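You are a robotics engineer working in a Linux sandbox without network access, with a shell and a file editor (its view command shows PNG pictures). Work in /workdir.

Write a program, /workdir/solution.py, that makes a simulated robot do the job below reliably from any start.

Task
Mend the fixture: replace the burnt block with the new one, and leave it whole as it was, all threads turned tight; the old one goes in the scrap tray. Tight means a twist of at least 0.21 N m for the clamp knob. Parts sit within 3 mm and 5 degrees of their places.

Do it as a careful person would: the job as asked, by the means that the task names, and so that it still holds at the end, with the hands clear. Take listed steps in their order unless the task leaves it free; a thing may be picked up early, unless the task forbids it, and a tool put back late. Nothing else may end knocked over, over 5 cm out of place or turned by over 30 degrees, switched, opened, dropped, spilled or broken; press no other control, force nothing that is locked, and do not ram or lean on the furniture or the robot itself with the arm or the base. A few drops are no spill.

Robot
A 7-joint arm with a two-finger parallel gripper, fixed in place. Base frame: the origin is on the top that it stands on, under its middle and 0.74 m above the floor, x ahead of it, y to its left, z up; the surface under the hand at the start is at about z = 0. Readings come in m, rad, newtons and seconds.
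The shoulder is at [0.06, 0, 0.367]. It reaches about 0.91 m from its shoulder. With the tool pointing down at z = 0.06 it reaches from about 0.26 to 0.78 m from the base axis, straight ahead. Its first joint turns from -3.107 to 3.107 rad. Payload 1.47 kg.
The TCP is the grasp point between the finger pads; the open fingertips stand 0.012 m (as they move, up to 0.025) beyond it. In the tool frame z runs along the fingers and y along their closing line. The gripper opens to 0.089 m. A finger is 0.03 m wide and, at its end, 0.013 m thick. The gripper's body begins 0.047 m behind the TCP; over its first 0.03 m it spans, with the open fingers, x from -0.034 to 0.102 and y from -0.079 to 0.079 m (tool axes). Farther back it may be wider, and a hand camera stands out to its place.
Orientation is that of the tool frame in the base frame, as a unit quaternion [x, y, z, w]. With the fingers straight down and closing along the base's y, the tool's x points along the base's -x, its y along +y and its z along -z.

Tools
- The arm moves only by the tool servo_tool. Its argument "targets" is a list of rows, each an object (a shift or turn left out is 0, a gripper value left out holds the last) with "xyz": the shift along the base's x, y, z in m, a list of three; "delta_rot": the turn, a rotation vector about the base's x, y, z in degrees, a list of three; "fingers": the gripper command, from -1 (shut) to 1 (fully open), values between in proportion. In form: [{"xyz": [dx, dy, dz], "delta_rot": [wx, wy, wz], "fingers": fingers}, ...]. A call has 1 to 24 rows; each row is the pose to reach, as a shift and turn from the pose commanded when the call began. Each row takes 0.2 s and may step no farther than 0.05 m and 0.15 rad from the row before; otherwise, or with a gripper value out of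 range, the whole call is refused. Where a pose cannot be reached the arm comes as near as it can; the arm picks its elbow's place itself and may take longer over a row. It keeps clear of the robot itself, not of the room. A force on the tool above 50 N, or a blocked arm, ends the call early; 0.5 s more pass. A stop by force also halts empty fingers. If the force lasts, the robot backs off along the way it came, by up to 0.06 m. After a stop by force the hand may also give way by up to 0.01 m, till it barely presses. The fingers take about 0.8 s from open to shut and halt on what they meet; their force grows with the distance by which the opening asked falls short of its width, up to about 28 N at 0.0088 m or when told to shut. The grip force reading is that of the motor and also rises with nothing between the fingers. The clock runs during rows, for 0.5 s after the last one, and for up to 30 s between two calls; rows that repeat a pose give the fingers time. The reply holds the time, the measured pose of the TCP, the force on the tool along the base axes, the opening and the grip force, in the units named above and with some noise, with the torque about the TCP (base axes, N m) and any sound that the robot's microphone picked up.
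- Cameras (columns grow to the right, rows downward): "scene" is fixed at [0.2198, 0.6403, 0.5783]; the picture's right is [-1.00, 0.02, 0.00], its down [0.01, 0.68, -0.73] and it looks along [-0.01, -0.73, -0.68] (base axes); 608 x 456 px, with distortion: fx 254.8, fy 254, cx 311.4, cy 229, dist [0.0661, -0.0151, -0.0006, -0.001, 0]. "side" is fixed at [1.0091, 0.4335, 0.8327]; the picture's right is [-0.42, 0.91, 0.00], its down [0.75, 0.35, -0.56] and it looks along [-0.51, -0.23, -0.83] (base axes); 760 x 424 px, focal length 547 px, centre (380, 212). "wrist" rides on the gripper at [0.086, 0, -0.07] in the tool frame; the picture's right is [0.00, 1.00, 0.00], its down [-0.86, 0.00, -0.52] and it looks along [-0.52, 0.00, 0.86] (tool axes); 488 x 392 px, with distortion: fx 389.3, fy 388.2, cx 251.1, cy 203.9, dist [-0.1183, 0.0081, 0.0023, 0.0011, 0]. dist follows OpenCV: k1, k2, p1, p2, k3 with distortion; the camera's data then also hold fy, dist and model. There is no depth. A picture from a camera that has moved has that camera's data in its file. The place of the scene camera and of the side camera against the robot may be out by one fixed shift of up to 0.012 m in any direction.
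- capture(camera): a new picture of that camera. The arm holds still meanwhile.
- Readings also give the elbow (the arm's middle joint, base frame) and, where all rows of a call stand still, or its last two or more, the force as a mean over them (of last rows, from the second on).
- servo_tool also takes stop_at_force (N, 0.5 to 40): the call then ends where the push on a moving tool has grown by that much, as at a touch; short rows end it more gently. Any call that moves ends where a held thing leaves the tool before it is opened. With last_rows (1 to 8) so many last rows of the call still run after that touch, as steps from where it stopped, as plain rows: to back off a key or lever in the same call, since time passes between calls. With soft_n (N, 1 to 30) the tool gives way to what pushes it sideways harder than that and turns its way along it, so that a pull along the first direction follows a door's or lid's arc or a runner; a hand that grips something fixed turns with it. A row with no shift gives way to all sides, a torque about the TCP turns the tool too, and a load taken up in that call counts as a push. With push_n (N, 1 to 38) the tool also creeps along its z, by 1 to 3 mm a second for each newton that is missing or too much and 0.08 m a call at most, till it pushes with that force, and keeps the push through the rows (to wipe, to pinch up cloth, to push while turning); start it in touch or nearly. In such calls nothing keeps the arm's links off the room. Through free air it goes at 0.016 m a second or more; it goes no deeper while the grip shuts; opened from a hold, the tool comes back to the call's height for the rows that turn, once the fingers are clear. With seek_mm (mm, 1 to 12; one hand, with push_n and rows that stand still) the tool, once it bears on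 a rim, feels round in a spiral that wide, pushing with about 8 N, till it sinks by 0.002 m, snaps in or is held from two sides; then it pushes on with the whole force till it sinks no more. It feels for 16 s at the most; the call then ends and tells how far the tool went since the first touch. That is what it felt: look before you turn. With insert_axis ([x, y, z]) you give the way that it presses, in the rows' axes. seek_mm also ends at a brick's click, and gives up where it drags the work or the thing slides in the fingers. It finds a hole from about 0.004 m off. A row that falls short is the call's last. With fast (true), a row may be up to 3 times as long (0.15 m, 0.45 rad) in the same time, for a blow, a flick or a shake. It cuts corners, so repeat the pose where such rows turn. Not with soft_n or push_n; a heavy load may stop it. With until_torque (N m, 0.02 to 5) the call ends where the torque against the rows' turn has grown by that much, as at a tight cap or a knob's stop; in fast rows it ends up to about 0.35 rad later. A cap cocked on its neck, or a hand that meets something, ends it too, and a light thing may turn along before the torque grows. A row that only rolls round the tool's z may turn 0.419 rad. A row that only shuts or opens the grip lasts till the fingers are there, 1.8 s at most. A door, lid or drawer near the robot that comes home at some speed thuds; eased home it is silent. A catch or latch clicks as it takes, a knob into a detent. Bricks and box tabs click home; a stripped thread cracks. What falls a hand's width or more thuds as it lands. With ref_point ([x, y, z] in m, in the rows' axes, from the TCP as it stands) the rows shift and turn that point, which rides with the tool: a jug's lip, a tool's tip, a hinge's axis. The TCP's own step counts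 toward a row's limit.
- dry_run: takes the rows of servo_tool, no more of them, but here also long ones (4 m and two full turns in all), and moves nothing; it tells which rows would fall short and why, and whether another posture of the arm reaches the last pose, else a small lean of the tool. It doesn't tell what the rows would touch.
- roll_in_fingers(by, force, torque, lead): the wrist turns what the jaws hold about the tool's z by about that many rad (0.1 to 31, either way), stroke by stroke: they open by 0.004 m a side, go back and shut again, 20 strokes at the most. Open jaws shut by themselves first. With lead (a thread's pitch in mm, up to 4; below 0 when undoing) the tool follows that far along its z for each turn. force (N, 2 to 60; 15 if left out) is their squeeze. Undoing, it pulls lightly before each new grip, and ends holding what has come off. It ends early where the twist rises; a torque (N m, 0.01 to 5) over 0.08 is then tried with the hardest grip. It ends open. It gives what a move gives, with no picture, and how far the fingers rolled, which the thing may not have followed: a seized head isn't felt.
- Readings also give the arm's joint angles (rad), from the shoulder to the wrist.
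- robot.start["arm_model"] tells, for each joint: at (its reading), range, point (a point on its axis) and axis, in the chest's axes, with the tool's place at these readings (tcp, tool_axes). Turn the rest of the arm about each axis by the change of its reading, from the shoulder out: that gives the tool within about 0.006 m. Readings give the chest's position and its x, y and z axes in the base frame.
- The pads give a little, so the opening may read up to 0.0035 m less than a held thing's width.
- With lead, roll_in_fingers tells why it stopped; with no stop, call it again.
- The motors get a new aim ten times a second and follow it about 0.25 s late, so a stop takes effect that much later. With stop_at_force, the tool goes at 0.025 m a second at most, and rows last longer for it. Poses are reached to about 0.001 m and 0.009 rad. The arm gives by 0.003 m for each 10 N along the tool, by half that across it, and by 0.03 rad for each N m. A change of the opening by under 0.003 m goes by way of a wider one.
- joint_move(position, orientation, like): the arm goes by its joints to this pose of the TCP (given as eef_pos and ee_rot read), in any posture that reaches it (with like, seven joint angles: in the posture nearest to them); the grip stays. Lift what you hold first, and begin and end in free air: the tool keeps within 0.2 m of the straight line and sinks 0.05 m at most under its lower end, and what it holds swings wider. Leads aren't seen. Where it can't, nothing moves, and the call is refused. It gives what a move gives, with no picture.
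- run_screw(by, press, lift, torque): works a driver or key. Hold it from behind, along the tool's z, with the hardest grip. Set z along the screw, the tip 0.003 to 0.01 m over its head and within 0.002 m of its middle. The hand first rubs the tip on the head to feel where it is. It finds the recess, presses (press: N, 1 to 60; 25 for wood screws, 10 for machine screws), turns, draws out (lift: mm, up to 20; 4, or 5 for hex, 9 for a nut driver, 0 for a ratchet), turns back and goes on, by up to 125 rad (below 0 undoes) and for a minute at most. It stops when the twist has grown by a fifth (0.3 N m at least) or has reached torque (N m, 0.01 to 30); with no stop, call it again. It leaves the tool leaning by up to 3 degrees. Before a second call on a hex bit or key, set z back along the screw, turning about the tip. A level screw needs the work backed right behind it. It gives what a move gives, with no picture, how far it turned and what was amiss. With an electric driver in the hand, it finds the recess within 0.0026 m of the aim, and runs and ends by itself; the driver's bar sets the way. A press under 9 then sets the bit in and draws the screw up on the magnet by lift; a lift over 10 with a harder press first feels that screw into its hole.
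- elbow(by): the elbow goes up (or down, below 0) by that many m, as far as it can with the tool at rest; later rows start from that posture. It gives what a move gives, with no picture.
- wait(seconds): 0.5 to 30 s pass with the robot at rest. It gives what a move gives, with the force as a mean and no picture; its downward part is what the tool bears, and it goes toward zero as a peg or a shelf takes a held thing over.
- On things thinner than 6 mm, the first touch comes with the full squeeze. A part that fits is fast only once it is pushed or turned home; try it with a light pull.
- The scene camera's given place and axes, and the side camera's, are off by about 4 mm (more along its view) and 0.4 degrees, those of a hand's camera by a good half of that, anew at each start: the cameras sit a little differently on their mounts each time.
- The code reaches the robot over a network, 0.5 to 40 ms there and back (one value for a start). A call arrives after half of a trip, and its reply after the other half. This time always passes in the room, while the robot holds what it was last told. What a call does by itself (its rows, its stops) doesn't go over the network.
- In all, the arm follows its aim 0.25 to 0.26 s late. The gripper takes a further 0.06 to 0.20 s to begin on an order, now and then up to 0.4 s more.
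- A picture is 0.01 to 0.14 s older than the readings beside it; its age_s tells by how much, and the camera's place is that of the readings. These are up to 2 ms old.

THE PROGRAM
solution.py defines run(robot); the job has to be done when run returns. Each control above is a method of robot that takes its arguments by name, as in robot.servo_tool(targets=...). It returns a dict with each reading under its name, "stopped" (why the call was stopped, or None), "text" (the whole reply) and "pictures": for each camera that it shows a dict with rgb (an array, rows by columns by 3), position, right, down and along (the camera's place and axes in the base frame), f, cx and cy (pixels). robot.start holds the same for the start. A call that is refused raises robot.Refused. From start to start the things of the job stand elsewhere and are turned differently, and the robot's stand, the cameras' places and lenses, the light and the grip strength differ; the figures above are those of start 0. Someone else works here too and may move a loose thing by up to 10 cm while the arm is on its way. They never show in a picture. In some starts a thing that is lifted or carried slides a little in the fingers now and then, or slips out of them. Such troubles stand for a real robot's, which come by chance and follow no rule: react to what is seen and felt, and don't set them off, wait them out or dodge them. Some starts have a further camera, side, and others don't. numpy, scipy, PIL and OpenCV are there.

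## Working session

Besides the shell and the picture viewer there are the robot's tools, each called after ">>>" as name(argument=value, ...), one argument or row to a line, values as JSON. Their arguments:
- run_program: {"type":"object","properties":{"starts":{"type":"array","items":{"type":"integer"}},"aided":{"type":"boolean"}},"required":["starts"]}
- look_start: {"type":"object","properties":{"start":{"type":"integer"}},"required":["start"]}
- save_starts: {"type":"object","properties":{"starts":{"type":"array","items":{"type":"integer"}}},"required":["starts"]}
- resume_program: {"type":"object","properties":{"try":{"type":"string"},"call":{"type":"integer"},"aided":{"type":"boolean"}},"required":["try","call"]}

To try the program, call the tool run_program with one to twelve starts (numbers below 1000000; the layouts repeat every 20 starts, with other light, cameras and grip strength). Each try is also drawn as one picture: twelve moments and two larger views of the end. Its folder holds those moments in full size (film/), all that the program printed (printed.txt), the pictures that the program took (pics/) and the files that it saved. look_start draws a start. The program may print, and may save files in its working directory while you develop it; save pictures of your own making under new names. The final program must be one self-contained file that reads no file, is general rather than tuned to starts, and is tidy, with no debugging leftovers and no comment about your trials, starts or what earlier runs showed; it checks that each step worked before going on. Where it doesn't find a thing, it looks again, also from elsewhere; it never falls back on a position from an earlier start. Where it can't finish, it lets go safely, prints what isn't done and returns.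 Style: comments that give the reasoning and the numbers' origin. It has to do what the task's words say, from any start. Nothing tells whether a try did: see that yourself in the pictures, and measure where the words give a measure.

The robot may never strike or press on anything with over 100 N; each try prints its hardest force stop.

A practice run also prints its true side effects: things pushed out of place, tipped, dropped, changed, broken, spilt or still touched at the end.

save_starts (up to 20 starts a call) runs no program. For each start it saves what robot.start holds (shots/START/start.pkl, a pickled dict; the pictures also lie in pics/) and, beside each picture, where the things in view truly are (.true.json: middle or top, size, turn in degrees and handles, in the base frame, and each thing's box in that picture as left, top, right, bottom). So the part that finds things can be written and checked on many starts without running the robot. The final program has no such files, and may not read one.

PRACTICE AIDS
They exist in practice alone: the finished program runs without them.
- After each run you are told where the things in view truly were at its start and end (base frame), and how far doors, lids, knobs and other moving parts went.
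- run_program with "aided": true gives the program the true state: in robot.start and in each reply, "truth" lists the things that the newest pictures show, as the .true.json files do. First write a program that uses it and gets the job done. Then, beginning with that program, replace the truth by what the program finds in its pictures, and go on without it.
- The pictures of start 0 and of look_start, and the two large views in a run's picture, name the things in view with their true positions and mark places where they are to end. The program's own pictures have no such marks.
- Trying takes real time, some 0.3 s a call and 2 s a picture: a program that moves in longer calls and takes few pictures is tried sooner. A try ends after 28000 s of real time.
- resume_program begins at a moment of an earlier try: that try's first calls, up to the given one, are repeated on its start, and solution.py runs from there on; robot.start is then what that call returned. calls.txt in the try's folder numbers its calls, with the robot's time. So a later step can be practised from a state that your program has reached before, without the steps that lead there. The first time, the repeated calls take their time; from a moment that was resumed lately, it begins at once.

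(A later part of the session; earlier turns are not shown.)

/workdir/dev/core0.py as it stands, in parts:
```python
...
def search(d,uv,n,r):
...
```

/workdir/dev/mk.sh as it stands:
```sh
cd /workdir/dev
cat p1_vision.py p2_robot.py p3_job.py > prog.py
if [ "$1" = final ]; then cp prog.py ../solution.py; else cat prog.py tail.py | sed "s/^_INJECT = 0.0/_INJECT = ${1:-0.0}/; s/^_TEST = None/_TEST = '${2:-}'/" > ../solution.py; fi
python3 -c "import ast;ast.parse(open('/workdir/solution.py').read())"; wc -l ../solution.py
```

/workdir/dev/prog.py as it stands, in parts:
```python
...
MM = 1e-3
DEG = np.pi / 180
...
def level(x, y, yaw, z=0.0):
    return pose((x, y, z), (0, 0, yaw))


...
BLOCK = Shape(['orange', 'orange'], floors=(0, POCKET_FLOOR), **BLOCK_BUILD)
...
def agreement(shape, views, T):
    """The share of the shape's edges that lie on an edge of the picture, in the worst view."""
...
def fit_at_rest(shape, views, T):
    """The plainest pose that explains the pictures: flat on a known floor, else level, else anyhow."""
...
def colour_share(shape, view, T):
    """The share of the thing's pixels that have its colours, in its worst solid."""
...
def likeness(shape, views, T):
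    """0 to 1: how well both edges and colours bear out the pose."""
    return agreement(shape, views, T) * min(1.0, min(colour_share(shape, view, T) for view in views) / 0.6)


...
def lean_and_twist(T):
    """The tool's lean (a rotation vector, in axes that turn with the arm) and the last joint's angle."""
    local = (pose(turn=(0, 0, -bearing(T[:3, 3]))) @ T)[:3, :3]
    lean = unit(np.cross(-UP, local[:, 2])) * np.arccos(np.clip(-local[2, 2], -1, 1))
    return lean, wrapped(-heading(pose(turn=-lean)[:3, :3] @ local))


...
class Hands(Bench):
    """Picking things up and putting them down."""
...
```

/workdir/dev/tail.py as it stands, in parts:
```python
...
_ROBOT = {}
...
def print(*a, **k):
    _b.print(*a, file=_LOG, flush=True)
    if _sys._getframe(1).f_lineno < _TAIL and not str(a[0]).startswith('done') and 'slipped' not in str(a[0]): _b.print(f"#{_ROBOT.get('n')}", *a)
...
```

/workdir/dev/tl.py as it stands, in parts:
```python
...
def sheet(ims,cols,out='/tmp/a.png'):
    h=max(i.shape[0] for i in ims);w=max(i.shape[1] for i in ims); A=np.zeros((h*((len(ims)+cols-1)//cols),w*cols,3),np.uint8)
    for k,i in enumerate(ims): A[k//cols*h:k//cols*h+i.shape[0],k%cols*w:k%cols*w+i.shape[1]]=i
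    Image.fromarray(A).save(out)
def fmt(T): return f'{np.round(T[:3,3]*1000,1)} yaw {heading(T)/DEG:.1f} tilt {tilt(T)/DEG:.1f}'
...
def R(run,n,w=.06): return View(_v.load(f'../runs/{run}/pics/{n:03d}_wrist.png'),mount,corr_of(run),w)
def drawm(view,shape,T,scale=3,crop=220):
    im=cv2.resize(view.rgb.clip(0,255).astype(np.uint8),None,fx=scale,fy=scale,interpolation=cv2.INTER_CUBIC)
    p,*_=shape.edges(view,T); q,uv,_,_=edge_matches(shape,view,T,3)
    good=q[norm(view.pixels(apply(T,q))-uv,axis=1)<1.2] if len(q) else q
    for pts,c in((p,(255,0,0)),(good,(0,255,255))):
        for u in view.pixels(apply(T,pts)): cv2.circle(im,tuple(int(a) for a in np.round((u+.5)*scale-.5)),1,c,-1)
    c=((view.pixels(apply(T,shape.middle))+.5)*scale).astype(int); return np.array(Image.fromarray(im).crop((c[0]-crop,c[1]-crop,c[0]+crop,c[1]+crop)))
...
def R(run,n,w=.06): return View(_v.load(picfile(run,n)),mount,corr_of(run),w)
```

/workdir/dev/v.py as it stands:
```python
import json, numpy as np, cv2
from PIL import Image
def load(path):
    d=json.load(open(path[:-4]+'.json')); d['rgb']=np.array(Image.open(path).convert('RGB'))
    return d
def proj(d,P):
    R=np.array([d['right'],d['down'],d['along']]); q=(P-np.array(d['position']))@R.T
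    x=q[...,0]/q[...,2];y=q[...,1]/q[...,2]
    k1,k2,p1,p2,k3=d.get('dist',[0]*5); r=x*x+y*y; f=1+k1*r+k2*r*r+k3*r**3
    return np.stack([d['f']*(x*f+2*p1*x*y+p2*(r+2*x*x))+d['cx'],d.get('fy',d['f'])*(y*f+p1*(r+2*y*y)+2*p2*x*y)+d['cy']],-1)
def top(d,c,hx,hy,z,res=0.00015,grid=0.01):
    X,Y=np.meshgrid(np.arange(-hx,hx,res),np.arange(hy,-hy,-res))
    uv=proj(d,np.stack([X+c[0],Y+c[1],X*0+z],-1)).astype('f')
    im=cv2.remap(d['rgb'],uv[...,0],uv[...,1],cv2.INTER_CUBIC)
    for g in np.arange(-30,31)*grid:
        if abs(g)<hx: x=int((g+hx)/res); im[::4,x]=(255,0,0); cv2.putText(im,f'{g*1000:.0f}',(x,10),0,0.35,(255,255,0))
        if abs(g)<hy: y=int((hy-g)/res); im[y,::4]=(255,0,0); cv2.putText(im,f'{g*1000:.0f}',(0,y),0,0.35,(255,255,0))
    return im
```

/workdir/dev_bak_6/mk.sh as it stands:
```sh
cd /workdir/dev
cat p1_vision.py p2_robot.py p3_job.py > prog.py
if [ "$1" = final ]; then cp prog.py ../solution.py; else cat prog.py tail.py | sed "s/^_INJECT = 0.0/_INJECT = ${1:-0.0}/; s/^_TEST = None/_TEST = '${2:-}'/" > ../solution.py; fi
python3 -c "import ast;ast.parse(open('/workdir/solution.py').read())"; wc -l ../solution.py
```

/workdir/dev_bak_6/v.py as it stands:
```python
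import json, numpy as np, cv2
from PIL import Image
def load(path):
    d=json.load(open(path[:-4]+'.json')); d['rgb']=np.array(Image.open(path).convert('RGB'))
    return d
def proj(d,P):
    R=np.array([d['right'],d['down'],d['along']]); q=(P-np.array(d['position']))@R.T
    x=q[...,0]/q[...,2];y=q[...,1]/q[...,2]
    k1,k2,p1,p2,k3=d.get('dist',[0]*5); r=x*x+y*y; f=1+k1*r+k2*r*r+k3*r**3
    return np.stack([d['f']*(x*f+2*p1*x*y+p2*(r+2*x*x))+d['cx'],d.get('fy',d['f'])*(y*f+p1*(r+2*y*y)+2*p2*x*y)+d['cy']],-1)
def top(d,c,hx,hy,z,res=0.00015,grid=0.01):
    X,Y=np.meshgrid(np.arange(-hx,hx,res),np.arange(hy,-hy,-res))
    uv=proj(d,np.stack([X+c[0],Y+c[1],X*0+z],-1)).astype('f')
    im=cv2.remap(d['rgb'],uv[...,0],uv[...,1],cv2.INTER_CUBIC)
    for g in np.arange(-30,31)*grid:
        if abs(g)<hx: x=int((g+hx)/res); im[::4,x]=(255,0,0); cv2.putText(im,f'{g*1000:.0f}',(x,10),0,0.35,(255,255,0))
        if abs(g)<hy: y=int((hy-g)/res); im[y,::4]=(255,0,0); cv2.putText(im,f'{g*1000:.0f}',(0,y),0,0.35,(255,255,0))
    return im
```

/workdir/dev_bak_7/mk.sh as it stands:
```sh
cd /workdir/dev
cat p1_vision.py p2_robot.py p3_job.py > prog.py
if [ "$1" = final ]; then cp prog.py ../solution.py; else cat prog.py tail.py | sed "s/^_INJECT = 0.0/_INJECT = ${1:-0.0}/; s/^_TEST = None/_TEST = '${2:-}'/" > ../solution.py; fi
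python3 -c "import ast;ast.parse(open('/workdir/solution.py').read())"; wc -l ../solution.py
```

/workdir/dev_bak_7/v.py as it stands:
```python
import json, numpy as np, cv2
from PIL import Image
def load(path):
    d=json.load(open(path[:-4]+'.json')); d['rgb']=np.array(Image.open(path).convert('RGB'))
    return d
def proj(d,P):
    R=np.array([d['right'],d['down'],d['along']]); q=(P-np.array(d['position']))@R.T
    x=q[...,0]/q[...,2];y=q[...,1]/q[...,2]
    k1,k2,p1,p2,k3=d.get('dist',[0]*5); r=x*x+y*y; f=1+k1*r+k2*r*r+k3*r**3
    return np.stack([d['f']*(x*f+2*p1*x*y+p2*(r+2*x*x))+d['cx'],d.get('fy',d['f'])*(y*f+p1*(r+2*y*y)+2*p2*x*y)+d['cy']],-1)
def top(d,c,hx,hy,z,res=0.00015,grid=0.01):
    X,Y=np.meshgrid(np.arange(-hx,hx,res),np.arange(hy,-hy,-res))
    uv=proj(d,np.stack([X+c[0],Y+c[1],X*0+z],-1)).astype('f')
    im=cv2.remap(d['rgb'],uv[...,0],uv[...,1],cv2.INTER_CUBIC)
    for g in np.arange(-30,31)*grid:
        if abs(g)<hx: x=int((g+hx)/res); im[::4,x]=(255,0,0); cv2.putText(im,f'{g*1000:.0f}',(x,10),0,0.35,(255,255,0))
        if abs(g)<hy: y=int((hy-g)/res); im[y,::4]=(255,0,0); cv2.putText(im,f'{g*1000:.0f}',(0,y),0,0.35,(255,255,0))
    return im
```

```bash
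cd /workdir/dev; grep -n "_TEST" tail.py | cut -c1-170; sed -n '/^_TEST/,$p' tail.py | tail -32 | cut -c1-220
```

```text
78:_TEST = None
79:if _TEST == 'flip':
96:if _TEST in ('flip', 'upend'):
111:if _TEST == 'bridge':
121:if _TEST == 'near':
136:if _TEST == 'axial':
156:if _TEST == 'drag':
163:if _TEST == 'edge':
        self.pick(knob, self.locate(knob), ())
        Hands.choose_grip = _choose
    _steps = Job.steps
    Job.steps = lambda self: _steps(self)[:2] + [('topple', lambda: _topple(self))] + _steps(self)[-1:]
_wrap(Hands, 'push_clear', lambda s, r, thing: _b.print(f"#{_ROBOT['n']} dragged {thing.name} to {_fmt(thing.pose)}"), lambda s, thing: print(f" #{_ROBOT['n']} drag {thing.name} from {_fmt(thing.pose)}"))
if _TEST == 'drag':
    _choose = Hands.choose_grip
    def _choose3(self, thing, seats):
        if thing.pose[2, 3] < 0.01 and thing.name not in _ROBOT.setdefault('dr', set()):
            _ROBOT['dr'].add(thing.name); return None
        return _choose(self, thing, seats)
    Hands.choose_grip = _choose3
if _TEST == 'edge':
    def _edge(self):
        global setting_down
        plate = self.plate; _choose = Hands.choose_grip; _down = setting_down
        def only(keep):
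            def choose(self, thing, seats):
                o = [o for o in makeshift_grips(PLATE, thing.pose) if keep(o)]
                o = min(o, key=lambda o: o[2] + self.grip_effort(*o[:2])); print('  forced', o[1:], self.grip_effort(*o[:2])); return o[:2]
            return choose
        def lean(o): return np.arcsin(o[0][2, 0])
        for w in (0.054, 0.012):
            views = self.locate(plate)
            Hands.choose_grip = only(lambda o: abs(abs(lean(o)) - 55 * DEG) < 2 * DEG and abs(o[1] - w) < .001)
            self.pick(plate, views, ())
            setting_down = lambda shape, grip, s=0: (pointing_down((0, 0, 0), 0) @ pose(turn=(0, -35 * DEG, 0)), 1)
            self.park(); setting_down = _down
        Hands.choose_grip = _choose
    _steps = Job.steps
    Job.steps = lambda self: _steps(self)[:3] + [('edge', lambda: _edge(self))] + _steps(self)[-2:-1]
Job.torque = 0
```

```bash
cd /workdir/dev; cat >> tail.py <<'E'
if _TEST == 'aside':
    _choose = Hands.choose_grip; _pushes = Hands.pushes
    def _choose4(self, thing, seats):
        if thing is self.new and not _ROBOT.get('pushed'):
            _ROBOT['pushed'] = True; return None
        return _choose(self, thing, seats)
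    Hands.choose_grip = _choose4
    def _pushes4(self, thing):
        _effort = self.effort
        self.effort = lambda T, *a, **k: _effort(T, *a, **k) + 3 * (abs(lean_and_twist(T)[0][0]) < 10 * DEG)
        out = list(_pushes(self, thing)); del self.effort
        print('  pushes', sorted({tuple(np.round(lean_and_twist(p[0])[0] / DEG)) for p in out}))
        return out
    Hands.pushes = _pushes4
E
cd ..; bash dev/mk.sh 0.0 aside
```

```text
2114 ../solution.py
```

>>> run_program(
  starts=[5006,5013,5019,5002],
)

```text
start 5006: the program ran to its end; ended at 645 s after 233 calls; force stops 0; side effects: none; picture: runs/058_start5006/film.png
truly, at the start (base frame, m): block middle [0.522, 0.2, 0.026], turned -180.0 degrees; block middle [0.74, -0.007, 0.01], turned -166.0 degrees; guide plate middle [0.47, 0.2, 0.036], turned -180.0 degrees; clamp knob middle [0.47, 0.2, 0.057], turned -180.0 degrees; burnt block middle [0.418, 0.2, 0.026], turned -180.0 degrees; scrap top [0.279, 0.227, 0.004], turned -177.0 degrees; fixture leaflet middle [0.442, -0.022, 0.133], turned 176.0 degrees
truly, at the end (base frame, m): block middle [0.522, 0.2, 0.026], turned 180.0 degrees; block middle [0.418, 0.2, 0.026], turned 180.0 degrees; guide plate middle [0.469, 0.2, 0.036], turned 179.0 degrees; clamp knob middle [0.47, 0.2, 0.057], turned 108.0 degrees; burnt block middle [0.278, 0.227, 0.014], turned -177.0 degrees; scrap top [0.279, 0.227, 0.004], turned -177.0 degrees; fixture leaflet middle [0.442, -0.022, 0.133], turned 176.0 degrees; scrap tray middle [0.279, 0.227, 0.014], turned -177.0 degrees
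#113 dragged new block to [736.4, 43.8, -0.0] yaw 13.6 tilt 0.0
#232 The fixture is mended; the knob took 0.38 N m.
cpu 37 calls 233

start 5013: the program ran to its end; ended at 671 s after 238 calls; force stops 0; side effects: none; picture: runs/058_start5013/film.png
truly, at the start (base frame, m): block middle [0.522, 0.25, 0.026], turned -180.0 degrees; block middle [0.694, 0.338, 0.01], turned 112.0 degrees; guide plate middle [0.47, 0.25, 0.036], turned -180.0 degrees; clamp knob middle [0.47, 0.25, 0.057], turned -180.0 degrees; burnt block middle [0.418, 0.25, 0.026], turned -180.0 degrees; scrap top [0.183, 0.269, 0.004], turned 170.0 degrees; fixture leaflet middle [0.472, -0.068, 0.133], turned 176.0 degrees; scrap tray middle [0.183, 0.269, 0.014], turned 170.0 degrees; exchange stand middle [0.658, 0.217, 0.005], turned -168.0 degrees
truly, at the end (base frame, m): block middle [0.522, 0.25, 0.026], turned 180.0 degrees; block middle [0.418, 0.25, 0.026], turned 0.0 degrees; guide plate middle [0.47, 0.249, 0.036], turned 180.0 degrees; clamp knob middle [0.47, 0.25, 0.057], turned 106.0 degrees; burnt block middle [0.183, 0.272, 0.014], turned -99.0 degrees; scrap top [0.183, 0.269, 0.004], turned 170.0 degrees; exchange stand middle [0.658, 0.217, 0.005], turned -168.0 degrees; fixture leaflet middle [0.472, -0.068, 0.133], turned 176.0 degrees
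#108 dragged new block to [653.1, 311.2, -0.0] yaw 112.6 tilt 0.0
#237 The fixture is mended; the knob took 0.37 N m.
cpu 46 calls 238

start 5019: the program ran to its end; ended at 758 s after 294 calls; force stops 0; side effects: none; picture: runs/058_start5019/film.png
truly, at the start (base frame, m): block middle [0.378, 0.1, 0.026], turned 0.0 degrees; block middle [0.197, 0.269, 0.01], turned 161.0 degrees; guide plate middle [0.43, 0.1, 0.036], turned 0.0 degrees; clamp knob middle [0.43, 0.1, 0.057], turned 0.0 degrees; burnt block middle [0.482, 0.1, 0.026], turned 0.0 degrees; scrap top [0.712, 0.132, 0.004], turned -16.0 degrees; fixture leaflet middle [0.485, 0.362, 0.133], turned -8.0 degrees; exchange stand middle [0.213, 0.115, 0.005], turned -2.0 degrees
truly, at the end (base frame, m): block middle [0.378, 0.1, 0.026], turned 0.0 degrees; block middle [0.482, 0.099, 0.026], turned 180.0 degrees; guide plate middle [0.429, 0.1, 0.036], turned -1.0 degrees; clamp knob middle [0.43, 0.1, 0.057], turned -54.0 degrees; burnt block middle [0.711, 0.135, 0.014], turned -15.0 degrees; scrap top [0.712, 0.132, 0.004], turned -16.0 degrees; fixture leaflet middle [0.485, 0.362, 0.133], turned -8.0 degrees; exchange stand middle [0.213, 0.115, 0.005], turned -2.0 degrees
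#122 dragged new block to [160.4, 289.8, -0.0] yaw 161.3 tilt 0.0
#134 LOST new block z 0.014
#293 The fixture is mended; the knob took 0.37 N m.
cpu 70 calls 294

start 5002: the program ran to its end; ended at 689 s after 278 calls; force stops 0; side effects: none; picture: runs/058_start5002/film.png
truly, at the start (base frame, m): block middle [0.572, 0.25, 0.026], turned -180.0 degrees; block middle [0.537, 0.164, 0.01], turned 9.0 degrees; guide plate middle [0.52, 0.25, 0.036], turned -180.0 degrees; clamp knob middle [0.52, 0.25, 0.057], turned -180.0 degrees; burnt block middle [0.468, 0.25, 0.026], turned -180.0 degrees; scrap top [0.297, 0.347, 0.004], turned -159.0 degrees; fixture leaflet middle [0.598, -0.009, 0.133], turned 172.0 degrees
truly, at the end (base frame, m): block middle [0.572, 0.25, 0.026], turned 180.0 degrees; block middle [0.468, 0.25, 0.026], turned 0.0 degrees; guide plate middle [0.519, 0.25, 0.036], turned 179.0 degrees; clamp knob middle [0.52, 0.25, 0.057], turned 80.0 degrees; burnt block middle [0.296, 0.346, 0.014], turned -159.0 degrees; scrap top [0.297, 0.347, 0.004], turned -159.0 degrees; fixture leaflet middle [0.598, -0.009, 0.133], turned 172.0 degrees; exchange stand middle [0.732, 0.196, 0.005], turned 147.0 degrees; scrap tray middle [0.297, 0.347, 0.014], turned -159.0 degrees
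#122 dragged new block to [489.7, 158.1, -0.0] yaw 8.8 tilt 0.0
#277 The fixture is mended; the knob took 0.37 N m.
cpu 41 calls 278
```

```bash
cd /workdir; for s in 5006 5013 5019 5002; do echo "== $s"; grep -A9 " drag new" runs/058_start$s/log.txt | cut -c1-200 | grep -v "like\|servo_tool {} "; grep "grip new" runs/058_start$s/log.txt; done; grep -A14 "recognise1 new" runs/058_start5019/log.txt | sed -n '16,50p' | cut -c1-220
```

```text
== 5006
 #108 drag new block from [739.8, -6.6, -0.0] yaw 13.6 tilt 0.0
  pushes [(np.float64(-20.0), np.float64(-15.0), np.float64(0.0)), (np.float64(-20.0), np.float64(-1.0), np.float64(0.0)), (np.float64(-20.0), np.float64(1.0), np.float64(0.0))]
   #110 at [0.7494, -0.0337, 0.0756] [0.106, 1.15, -0.101, 1.012, -0.3, 1.026, -0.005] lack -0.004
   #115 at [0.7255, 0.0442, 0.1095] [0.031, 0.951, 0.054, 1.244, -0.054, 0.951, 0.075] lack 0.002
 #116 recognise1 new block 0.91 [730.0, 39.3, -0.0] yaw 14.9 tilt 0.0
   #118 at [0.7301, 0.0398, 0.0546] [0.0, 1.073, 0.091, 1.196, -0.105, 0.876, -0.148] lack 0.0
 #125 grip new block True [ 0.5  0.3 32.3] pitch 1.3
== 5013
 #103 drag new block from [694.7, 337.7, -0.0] yaw 112.6 tilt 0.0
  pushes [(np.float64(19.0), np.float64(-16.0), np.float64(0.0)), (np.float64(20.0), np.float64(-15.0), np.float64(0.0)), (np.float64(20.0), np.float64(0.0), np.float64(-0.0)), (np.float64(21.0), np.f
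   #105 at [0.7264, 0.3423, 0.0787] [0.304, 1.216, 0.169, 0.958, 0.312, 0.778, -1.78] lack -0.002
   #110 at [0.6602, 0.3034, 0.1103] [0.463, 0.972, 0.007, 1.204, -0.003, 0.967, -1.887] lack -0.001
 #111 recognise1 new block 0.95 [652.6, 321.0, -0.0] yaw 104.4 tilt 0.0
   #113 at [0.6523, 0.3206, 0.0548] [0.559, 1.082, -0.098, 1.178, 0.115, 0.883, -1.382] lack 0.002
 #122 grip new block True [ 0.   0.1 32.7] pitch 0.7
== 5019
 #117 drag new block from [196.9, 269.5, -0.0] yaw 161.3 tilt 0.0
  pushes [(np.float64(-20.0), np.float64(1.0), np.float64(0.0)), (np.float64(-17.0), np.float64(18.0), np.float64(0.0)), (np.float64(19.0), np.float64(16.0), np.float64(-0.0)), (np.float64(20.0), np.f
   #119 at [0.2431, 0.2532, 0.0764] [0.447, 0.232, 0.365, 2.676, 0.618, 0.433, 0.539] lack -0.004
   #121 t=367.4 servo_tool {'stop_at_force': 10} [0.2021, 0.2745, 0.0329] j7 0.48 force: [-0.5, 0.4, -0.9] | wrist_torque: [-0.03, 0.01, 0.0] | width: 0.0 | grasp_force: 20.6 | stopped in row 12: the 
   #124 at [0.151, 0.2836, 0.1099] [0.632, -0.024, 0.641, 2.862, 0.047, 0.3, 0.56] lack -0.001
 #125 recognise1 new block 0.78 [161.1, 287.3, -0.0] yaw 158.0 tilt 0.0
   #126 at [0.1676, 0.2792, 0.1107] [0.658, -0.023, 0.555, 2.857, 0.049, 0.304, -1.114] lack 0.002
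 #150 grip new block True [ 2.4  0.3 30.8] pitch -17.3
 #174 grip new block True [-1.2  0.2 36.8] pitch 0.8
== 5002
 #116 drag new block from [536.7, 164.5, -0.0] yaw 8.8 tilt 0.0
  pushes [(np.float64(-20.0), np.float64(-1.0), np.float64(0.0)), (np.float64(-20.0), np.float64(1.0), np.float64(0.0)), (np.float64(-20.0), np.float64(15.0), np.float64(0.0))]
   #118 at [0.5798, 0.1795, 0.0757] [0.744, 0.895, -0.382, 1.536, -0.009, 1.058, 1.923] lack 0.006
   #119 t=345.7 elbow {'by': 0.008961061218615726} [0.5797, 0.1795, 0.0756] j7 1.97 force: [-0.3, 1.0, -0.1] | wrist_torque: [0.0, 0.0, 0.01] | width: 0.0 | grasp_force: 23.1
   #124 at [0.4903, 0.1689, 0.1099] [0.583, 0.379, -0.201, 2.272, 0.166, 0.503, 1.911] lack -0.001
 #125 recognise1 new block 0.26 [492.3, 157.2, -3.9] yaw 22.5 tilt 0.0
   #126 at [0.4757, 0.08, 0.3011] [0.518, -0.131, -0.318, 2.255, -0.047, 1.011, 1.974] lack -0.002
 #142 grip new block True [ 1.1 -0.3 32.7] pitch 0.8
      like 0.71 edges 0.71 colour 0.90
 #127 recognise1 new block 0.73 [161.1, 287.4, -0.0] yaw 157.5 tilt 0.0
 #127 recognise2 new block 0.83 [161.1, 287.3, -0.0] yaw 157.8 tilt 0.0
   #128 t=392.6 servo_tool {} [0.1677, 0.2792, 0.1106] j7 -1.11 force: [0.2, 0.2, 0.1] | mean force: [-0.17, 0.07, -0.12] | wrist_torque: [0.0, 0.0, 0.0] | width: 0.0644 | grasp_force: 0.0
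   #129 at [0.1653, 0.2982, 0.0521] [0.782, 0.384, 0.387, 2.543, -0.297, 0.525, 0.253] lack 0.004
   #130 t=397.0 elbow {'by': 0.006516350151624215} [0.1652, 0.298, 0.0524] j7 0.20 force: [-0.6, 0.2, 0.3] | wrist_torque: [0.03, 0.0, -0.01] | width: 0.0644 | grasp_force: 0.1
      like 0.86 edges 0.86 colour 0.90
 #131 close_on new block [161.3, 286.8, -1.2] yaw 157.8 tilt 0.0 lean [ 1. 15. -0.] twist 0.05 w 0.044
   #132 settled [-0.   0.1 -0.5] [ 0.   0.1 -0.3]
   #133 t=401.0 servo_tool {} [0.1639, 0.2928, 0.0282] j7 0.24 force: [0.0, 0.4, 0.6] | mean force: [0.2, 0.21, 0.43] | wrist_torque: [-0.01, 0.04, 0.0] | width: 0.0441 | grasp_force: 27.7
the new block has slipped out of the fingers; trying again
   #135 t=403.5 servo_tool {} [0.1634, 0.2933, 0.0432] j7 0.22 force: [-0.1, -0.7, 0.6] | mean force: [-0.16, 0.21, -0.13] | wrist_torque: [0.03, 0.03, 0.05] | width: 0.06 | grasp_force: 0.0
   #136 at [0.1562, 0.2778, 0.1105] [0.82, -0.035, 0.429, 2.871, 0.037, 0.307, 0.201] lack 0.001
      like 0.83 edges 0.83 colour 0.90
 #137 recognise1 new block 0.83 [161.4, 288.6, -0.0] yaw 157.0 tilt 0.0
   #138 at [0.1687, 0.2796, 0.1094] [0.831, -0.014, 0.374, 2.855, 0.024, 0.298, -1.098] lack 0.002
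      like 0.70 edges 0.70 colour 0.91
 #139 recognise1 new block 0.70 [160.9, 288.4, -0.0] yaw 156.5 tilt 0.0
 #139 recognise2 new block 0.82 [161.1, 288.5, -0.0] yaw 156.7 tilt 0.0
   #140 t=420.7 servo_tool {} [0.1687, 0.2796, 0.1094] j7 -1.10 force: [-0.1, -0.8, 0.1] | mean force: [-0.19, 0.03, -0.15] | wrist_torque: [0.01, -0.03, 0.0] | width: 0.0643 | grasp_force: 0.0
   #141 at [0.1657, 0.2995, 0.053] [0.97, 0.36, 0.223, 2.545, -0.154, 0.511, 0.171] lack 0.001
      like 0.82 edges 0.82 colour 0.90
 #142 close_on new block [161.1, 287.9, -1.5] yaw 156.8 tilt 0.0 lean [ 1. 15. -0.] twist 0.07 w 0.044
   #146 settled [ 0.2 -0.2  0.7] [ 0.  -0.3 -0.1]
   #147 t=430.6 servo_tool {} [0.1636, 0.2934, 0.0291] j7 0.20 force: [0.5, 0.0, 0.4] | mean force: [-0.01, -0.08, 0.33] | wrist_torque: [0.02, 0.02, -0.02] | width: 0.0442 | grasp_force: 27.6
   #149 at [0.1084, 0.3898, 0.0463] [1.124, 0.529, 0.276, 2.274, -0.147, 0.616, 0.351] lack 0.003
      like 0.85 edges 0.85 colour 0.87
 #150 grip new block True [ 2.4  0.3 30.8] pitch -17.3
   #152 t=437.3 servo_tool {'stop_at_force': 4} [0.1058, 0.3925, 0.0295] j7 0.35 force: [0.2, 0.0, 1.5] | wrist_torque: [0.01, -0.04, -0.01] | width: 0.0442 | grasp_force: 27.2 | stopped in row 5: the force on the tool c
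 #152 let_go new block [103.5, 386.2, -0.6] yaw 156.7 tilt 0.4
   #153 t=438.4 servo_tool {} [0.1058, 0.3925, 0.0294] j7 0.35 force: [0.2, 0.6, -0.3] | mean force: [-0.02, 0.17, 0.2] | wrist_torque: [0.01, 0.01, 0.02] | width: 0.0641 | grasp_force: 0.1
   #155 at [0.0979, 0.3753, 0.1092] [1.119, 0.19, 0.325, 2.581, -0.148, 0.389, 0.449] lack -0.001
--
 #156 recognise1 new block 0.75 [102.6, 387.0, -0.0] yaw 157.1 tilt 0.0
   #157 at [0.0925, 0.3885, 0.1098] [1.328, 0.208, 0.147, 2.541, -0.087, 0.398, 1.667] lack -0.0
```

```bash
cd /workdir/dev; grep "recognise" ../runs/058_start5002/log.txt | cut -c1-110 | awk '{print $1,$2,$3,$4,$5}' | tr '\n' ';'; cat > /tmp/t46.py <<'E'
import sys; sys.path.insert(0,'/workdir/dev')
from tl import *
import v as _v, tl; tl._v=_v
run='058_start5002'; v=R(run,125,.06)
L=[l for l in open(f'../runs/{run}/log.txt') if 'close_on new' in l]; print(L)
c=np.zeros(v.rgb.shape,np.uint8)
for k,col in dict(mat=(0,160,0),white=(255,255,255),black=(60,60,60),orange=(255,150,0),red=(255,0,0)).items(): c[v.masks[k]]=col
m=re.search(r'\[(.*?)\] yaw (\S+)',L[0]); x=eval(m[1]); T=level(x[0]*MM,x[1]*MM,float(m[2])*DEG)
T=fit_at_rest(BLOCK,[v],T); print(fmt(T),likeness(BLOCK,[v],T),agreement(BLOCK,[v],T),colour_share(BLOCK,v,T))
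sheet([v.rgb.clip(0,255).astype(np.uint8),c,drawm(v,BLOCK,T,3,196)],3)
E
OMP_NUM_THREADS=1 python3 /tmp/t46.py
```

```text
#25 recognise1 knob 1.00 [519.9,;#37 recognise1 knob 0.98 [519.1,;#48 recognise1 knob 0.98 [519.0,;#65 recognise1 knob 1.00 [482.1,;#67 recognise1 guide plate 1.00;#84 recognise1 guide plate 1.00;#87 recognise1 burnt block 0.94;#89 recognise1 scrap tray 0.95;#110 recognise1 burnt block 0.93;#112 recognise1 scrap tray 0.73;#114 recognise1 scrap tray 0.91;#116 recognise1 new block 0.92;#125 recognise1 new block 0.26;#129 recognise1 new block 0.86;#149 recognise1 new block 1.00;#151 recognise1 sound block 1.00;#154 recognise1 guide plate 1.00;#184 recognise1 guide plate 1.00;#186 recognise1 knob 1.00 [481.7,;#201 recognise1 knob 0.99 [519.8,;#217 recognise1 knob 0.99 [520.2,;#226 recognise1 knob 1.00 [519.8,;#235 recognise1 knob 1.00 [519.9,;[' #133 close_on new block [493.9, 149.9, -0.0] yaw 23.1 tilt 0.0 lean [ 0. -0.  0.] twist -0.07 w 0.030\n']
[493.9 150.   -0. ] yaw 23.1 tilt 0.0 0.7777777777777778 0.7777777777777778 0.8818517466628799
```

View /tmp/a.png

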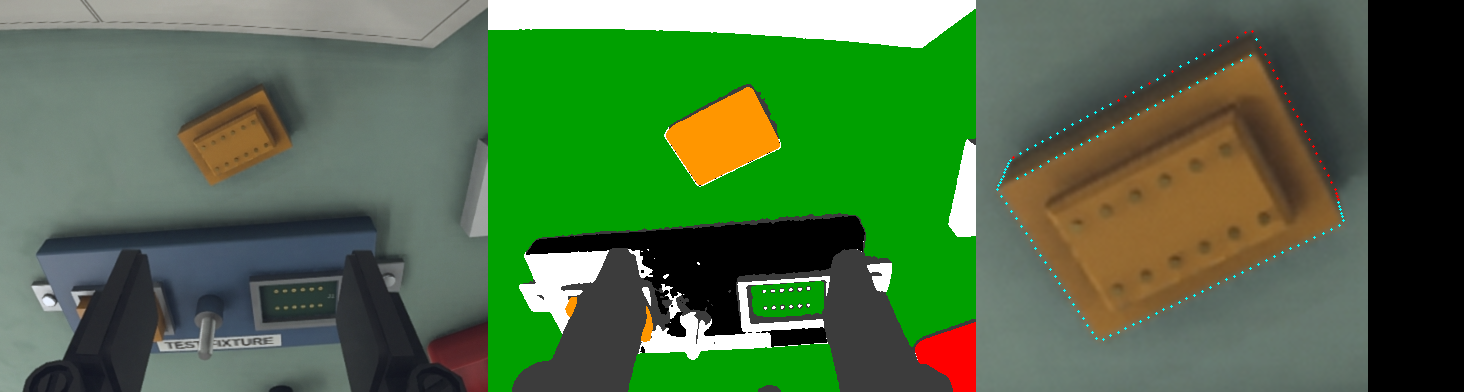

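```bash
cd /workdir; ls; ls dev; cat dev/mk.sh; wc -l dev/p1_vision.py dev/p2_robot.py dev/p3_job.py; ls runs | tail -20
```

```text
dev
dev_bak_1
dev_bak_2
dev_bak_3
dev_bak_4
dev_bak_5
dev_bak_6
dev_bak_7
pics
runs
shots
solution.py
start0
arm.py
col.py
core0.py
ed.py
exlib.py
geo.py
leaf.py
mk.sh
mkres.py
mont.py
p1_vision.py
p2_robot.py
p3_job.py
pp.sh
prog.py
sim.py
st.py
t1.py
t10.py
t11.py
t12.py
t13.py
t14.py
t15.py
t16.py
t17.py
t18.py
t19.py
t2.py
t20.py
t21.py
t22.py
t23.py
t24.py
t3.py
t30.py
t31.py
t32.py
t33.py
t34.py
t35.py
t36.py
t38.py
t39.py
t4.py
t41.py
t42.py
t43.py
t44.py
t45.py
t5.py
t6.py
t7.py
t8.py
t9.py
tail.py
tl.py
v.py
vm.py
cd /workdir/dev
cat p1_vision.py p2_robot.py p3_job.py > prog.py
if [ "$1" = final ]; then cp prog.py ../solution.py; else cat prog.py tail.py | sed "s/^_INJECT = 0.0/_INJECT = ${1:-0.0}/; s/^_TEST = None/_TEST = '${2:-}'/" > ../solution.py; fi
python3 -c "import ast;ast.parse(open('/workdir/solution.py').read())"; wc -l ../solution.py
  708 dev/p1_vision.py
  651 dev/p2_robot.py
  559 dev/p3_job.py
 1918 total
051_start1042
051_start1043
051_start1044
051_start1045
051_start1046
051_start1047
051_start1048
051_start1049
057_start1049
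057_start5002
057_start5008
057_start5012
057_start5022
057_start5038
057_start5055
057_start5064
058_start5002
058_start5006
058_start5013
058_start5019
```

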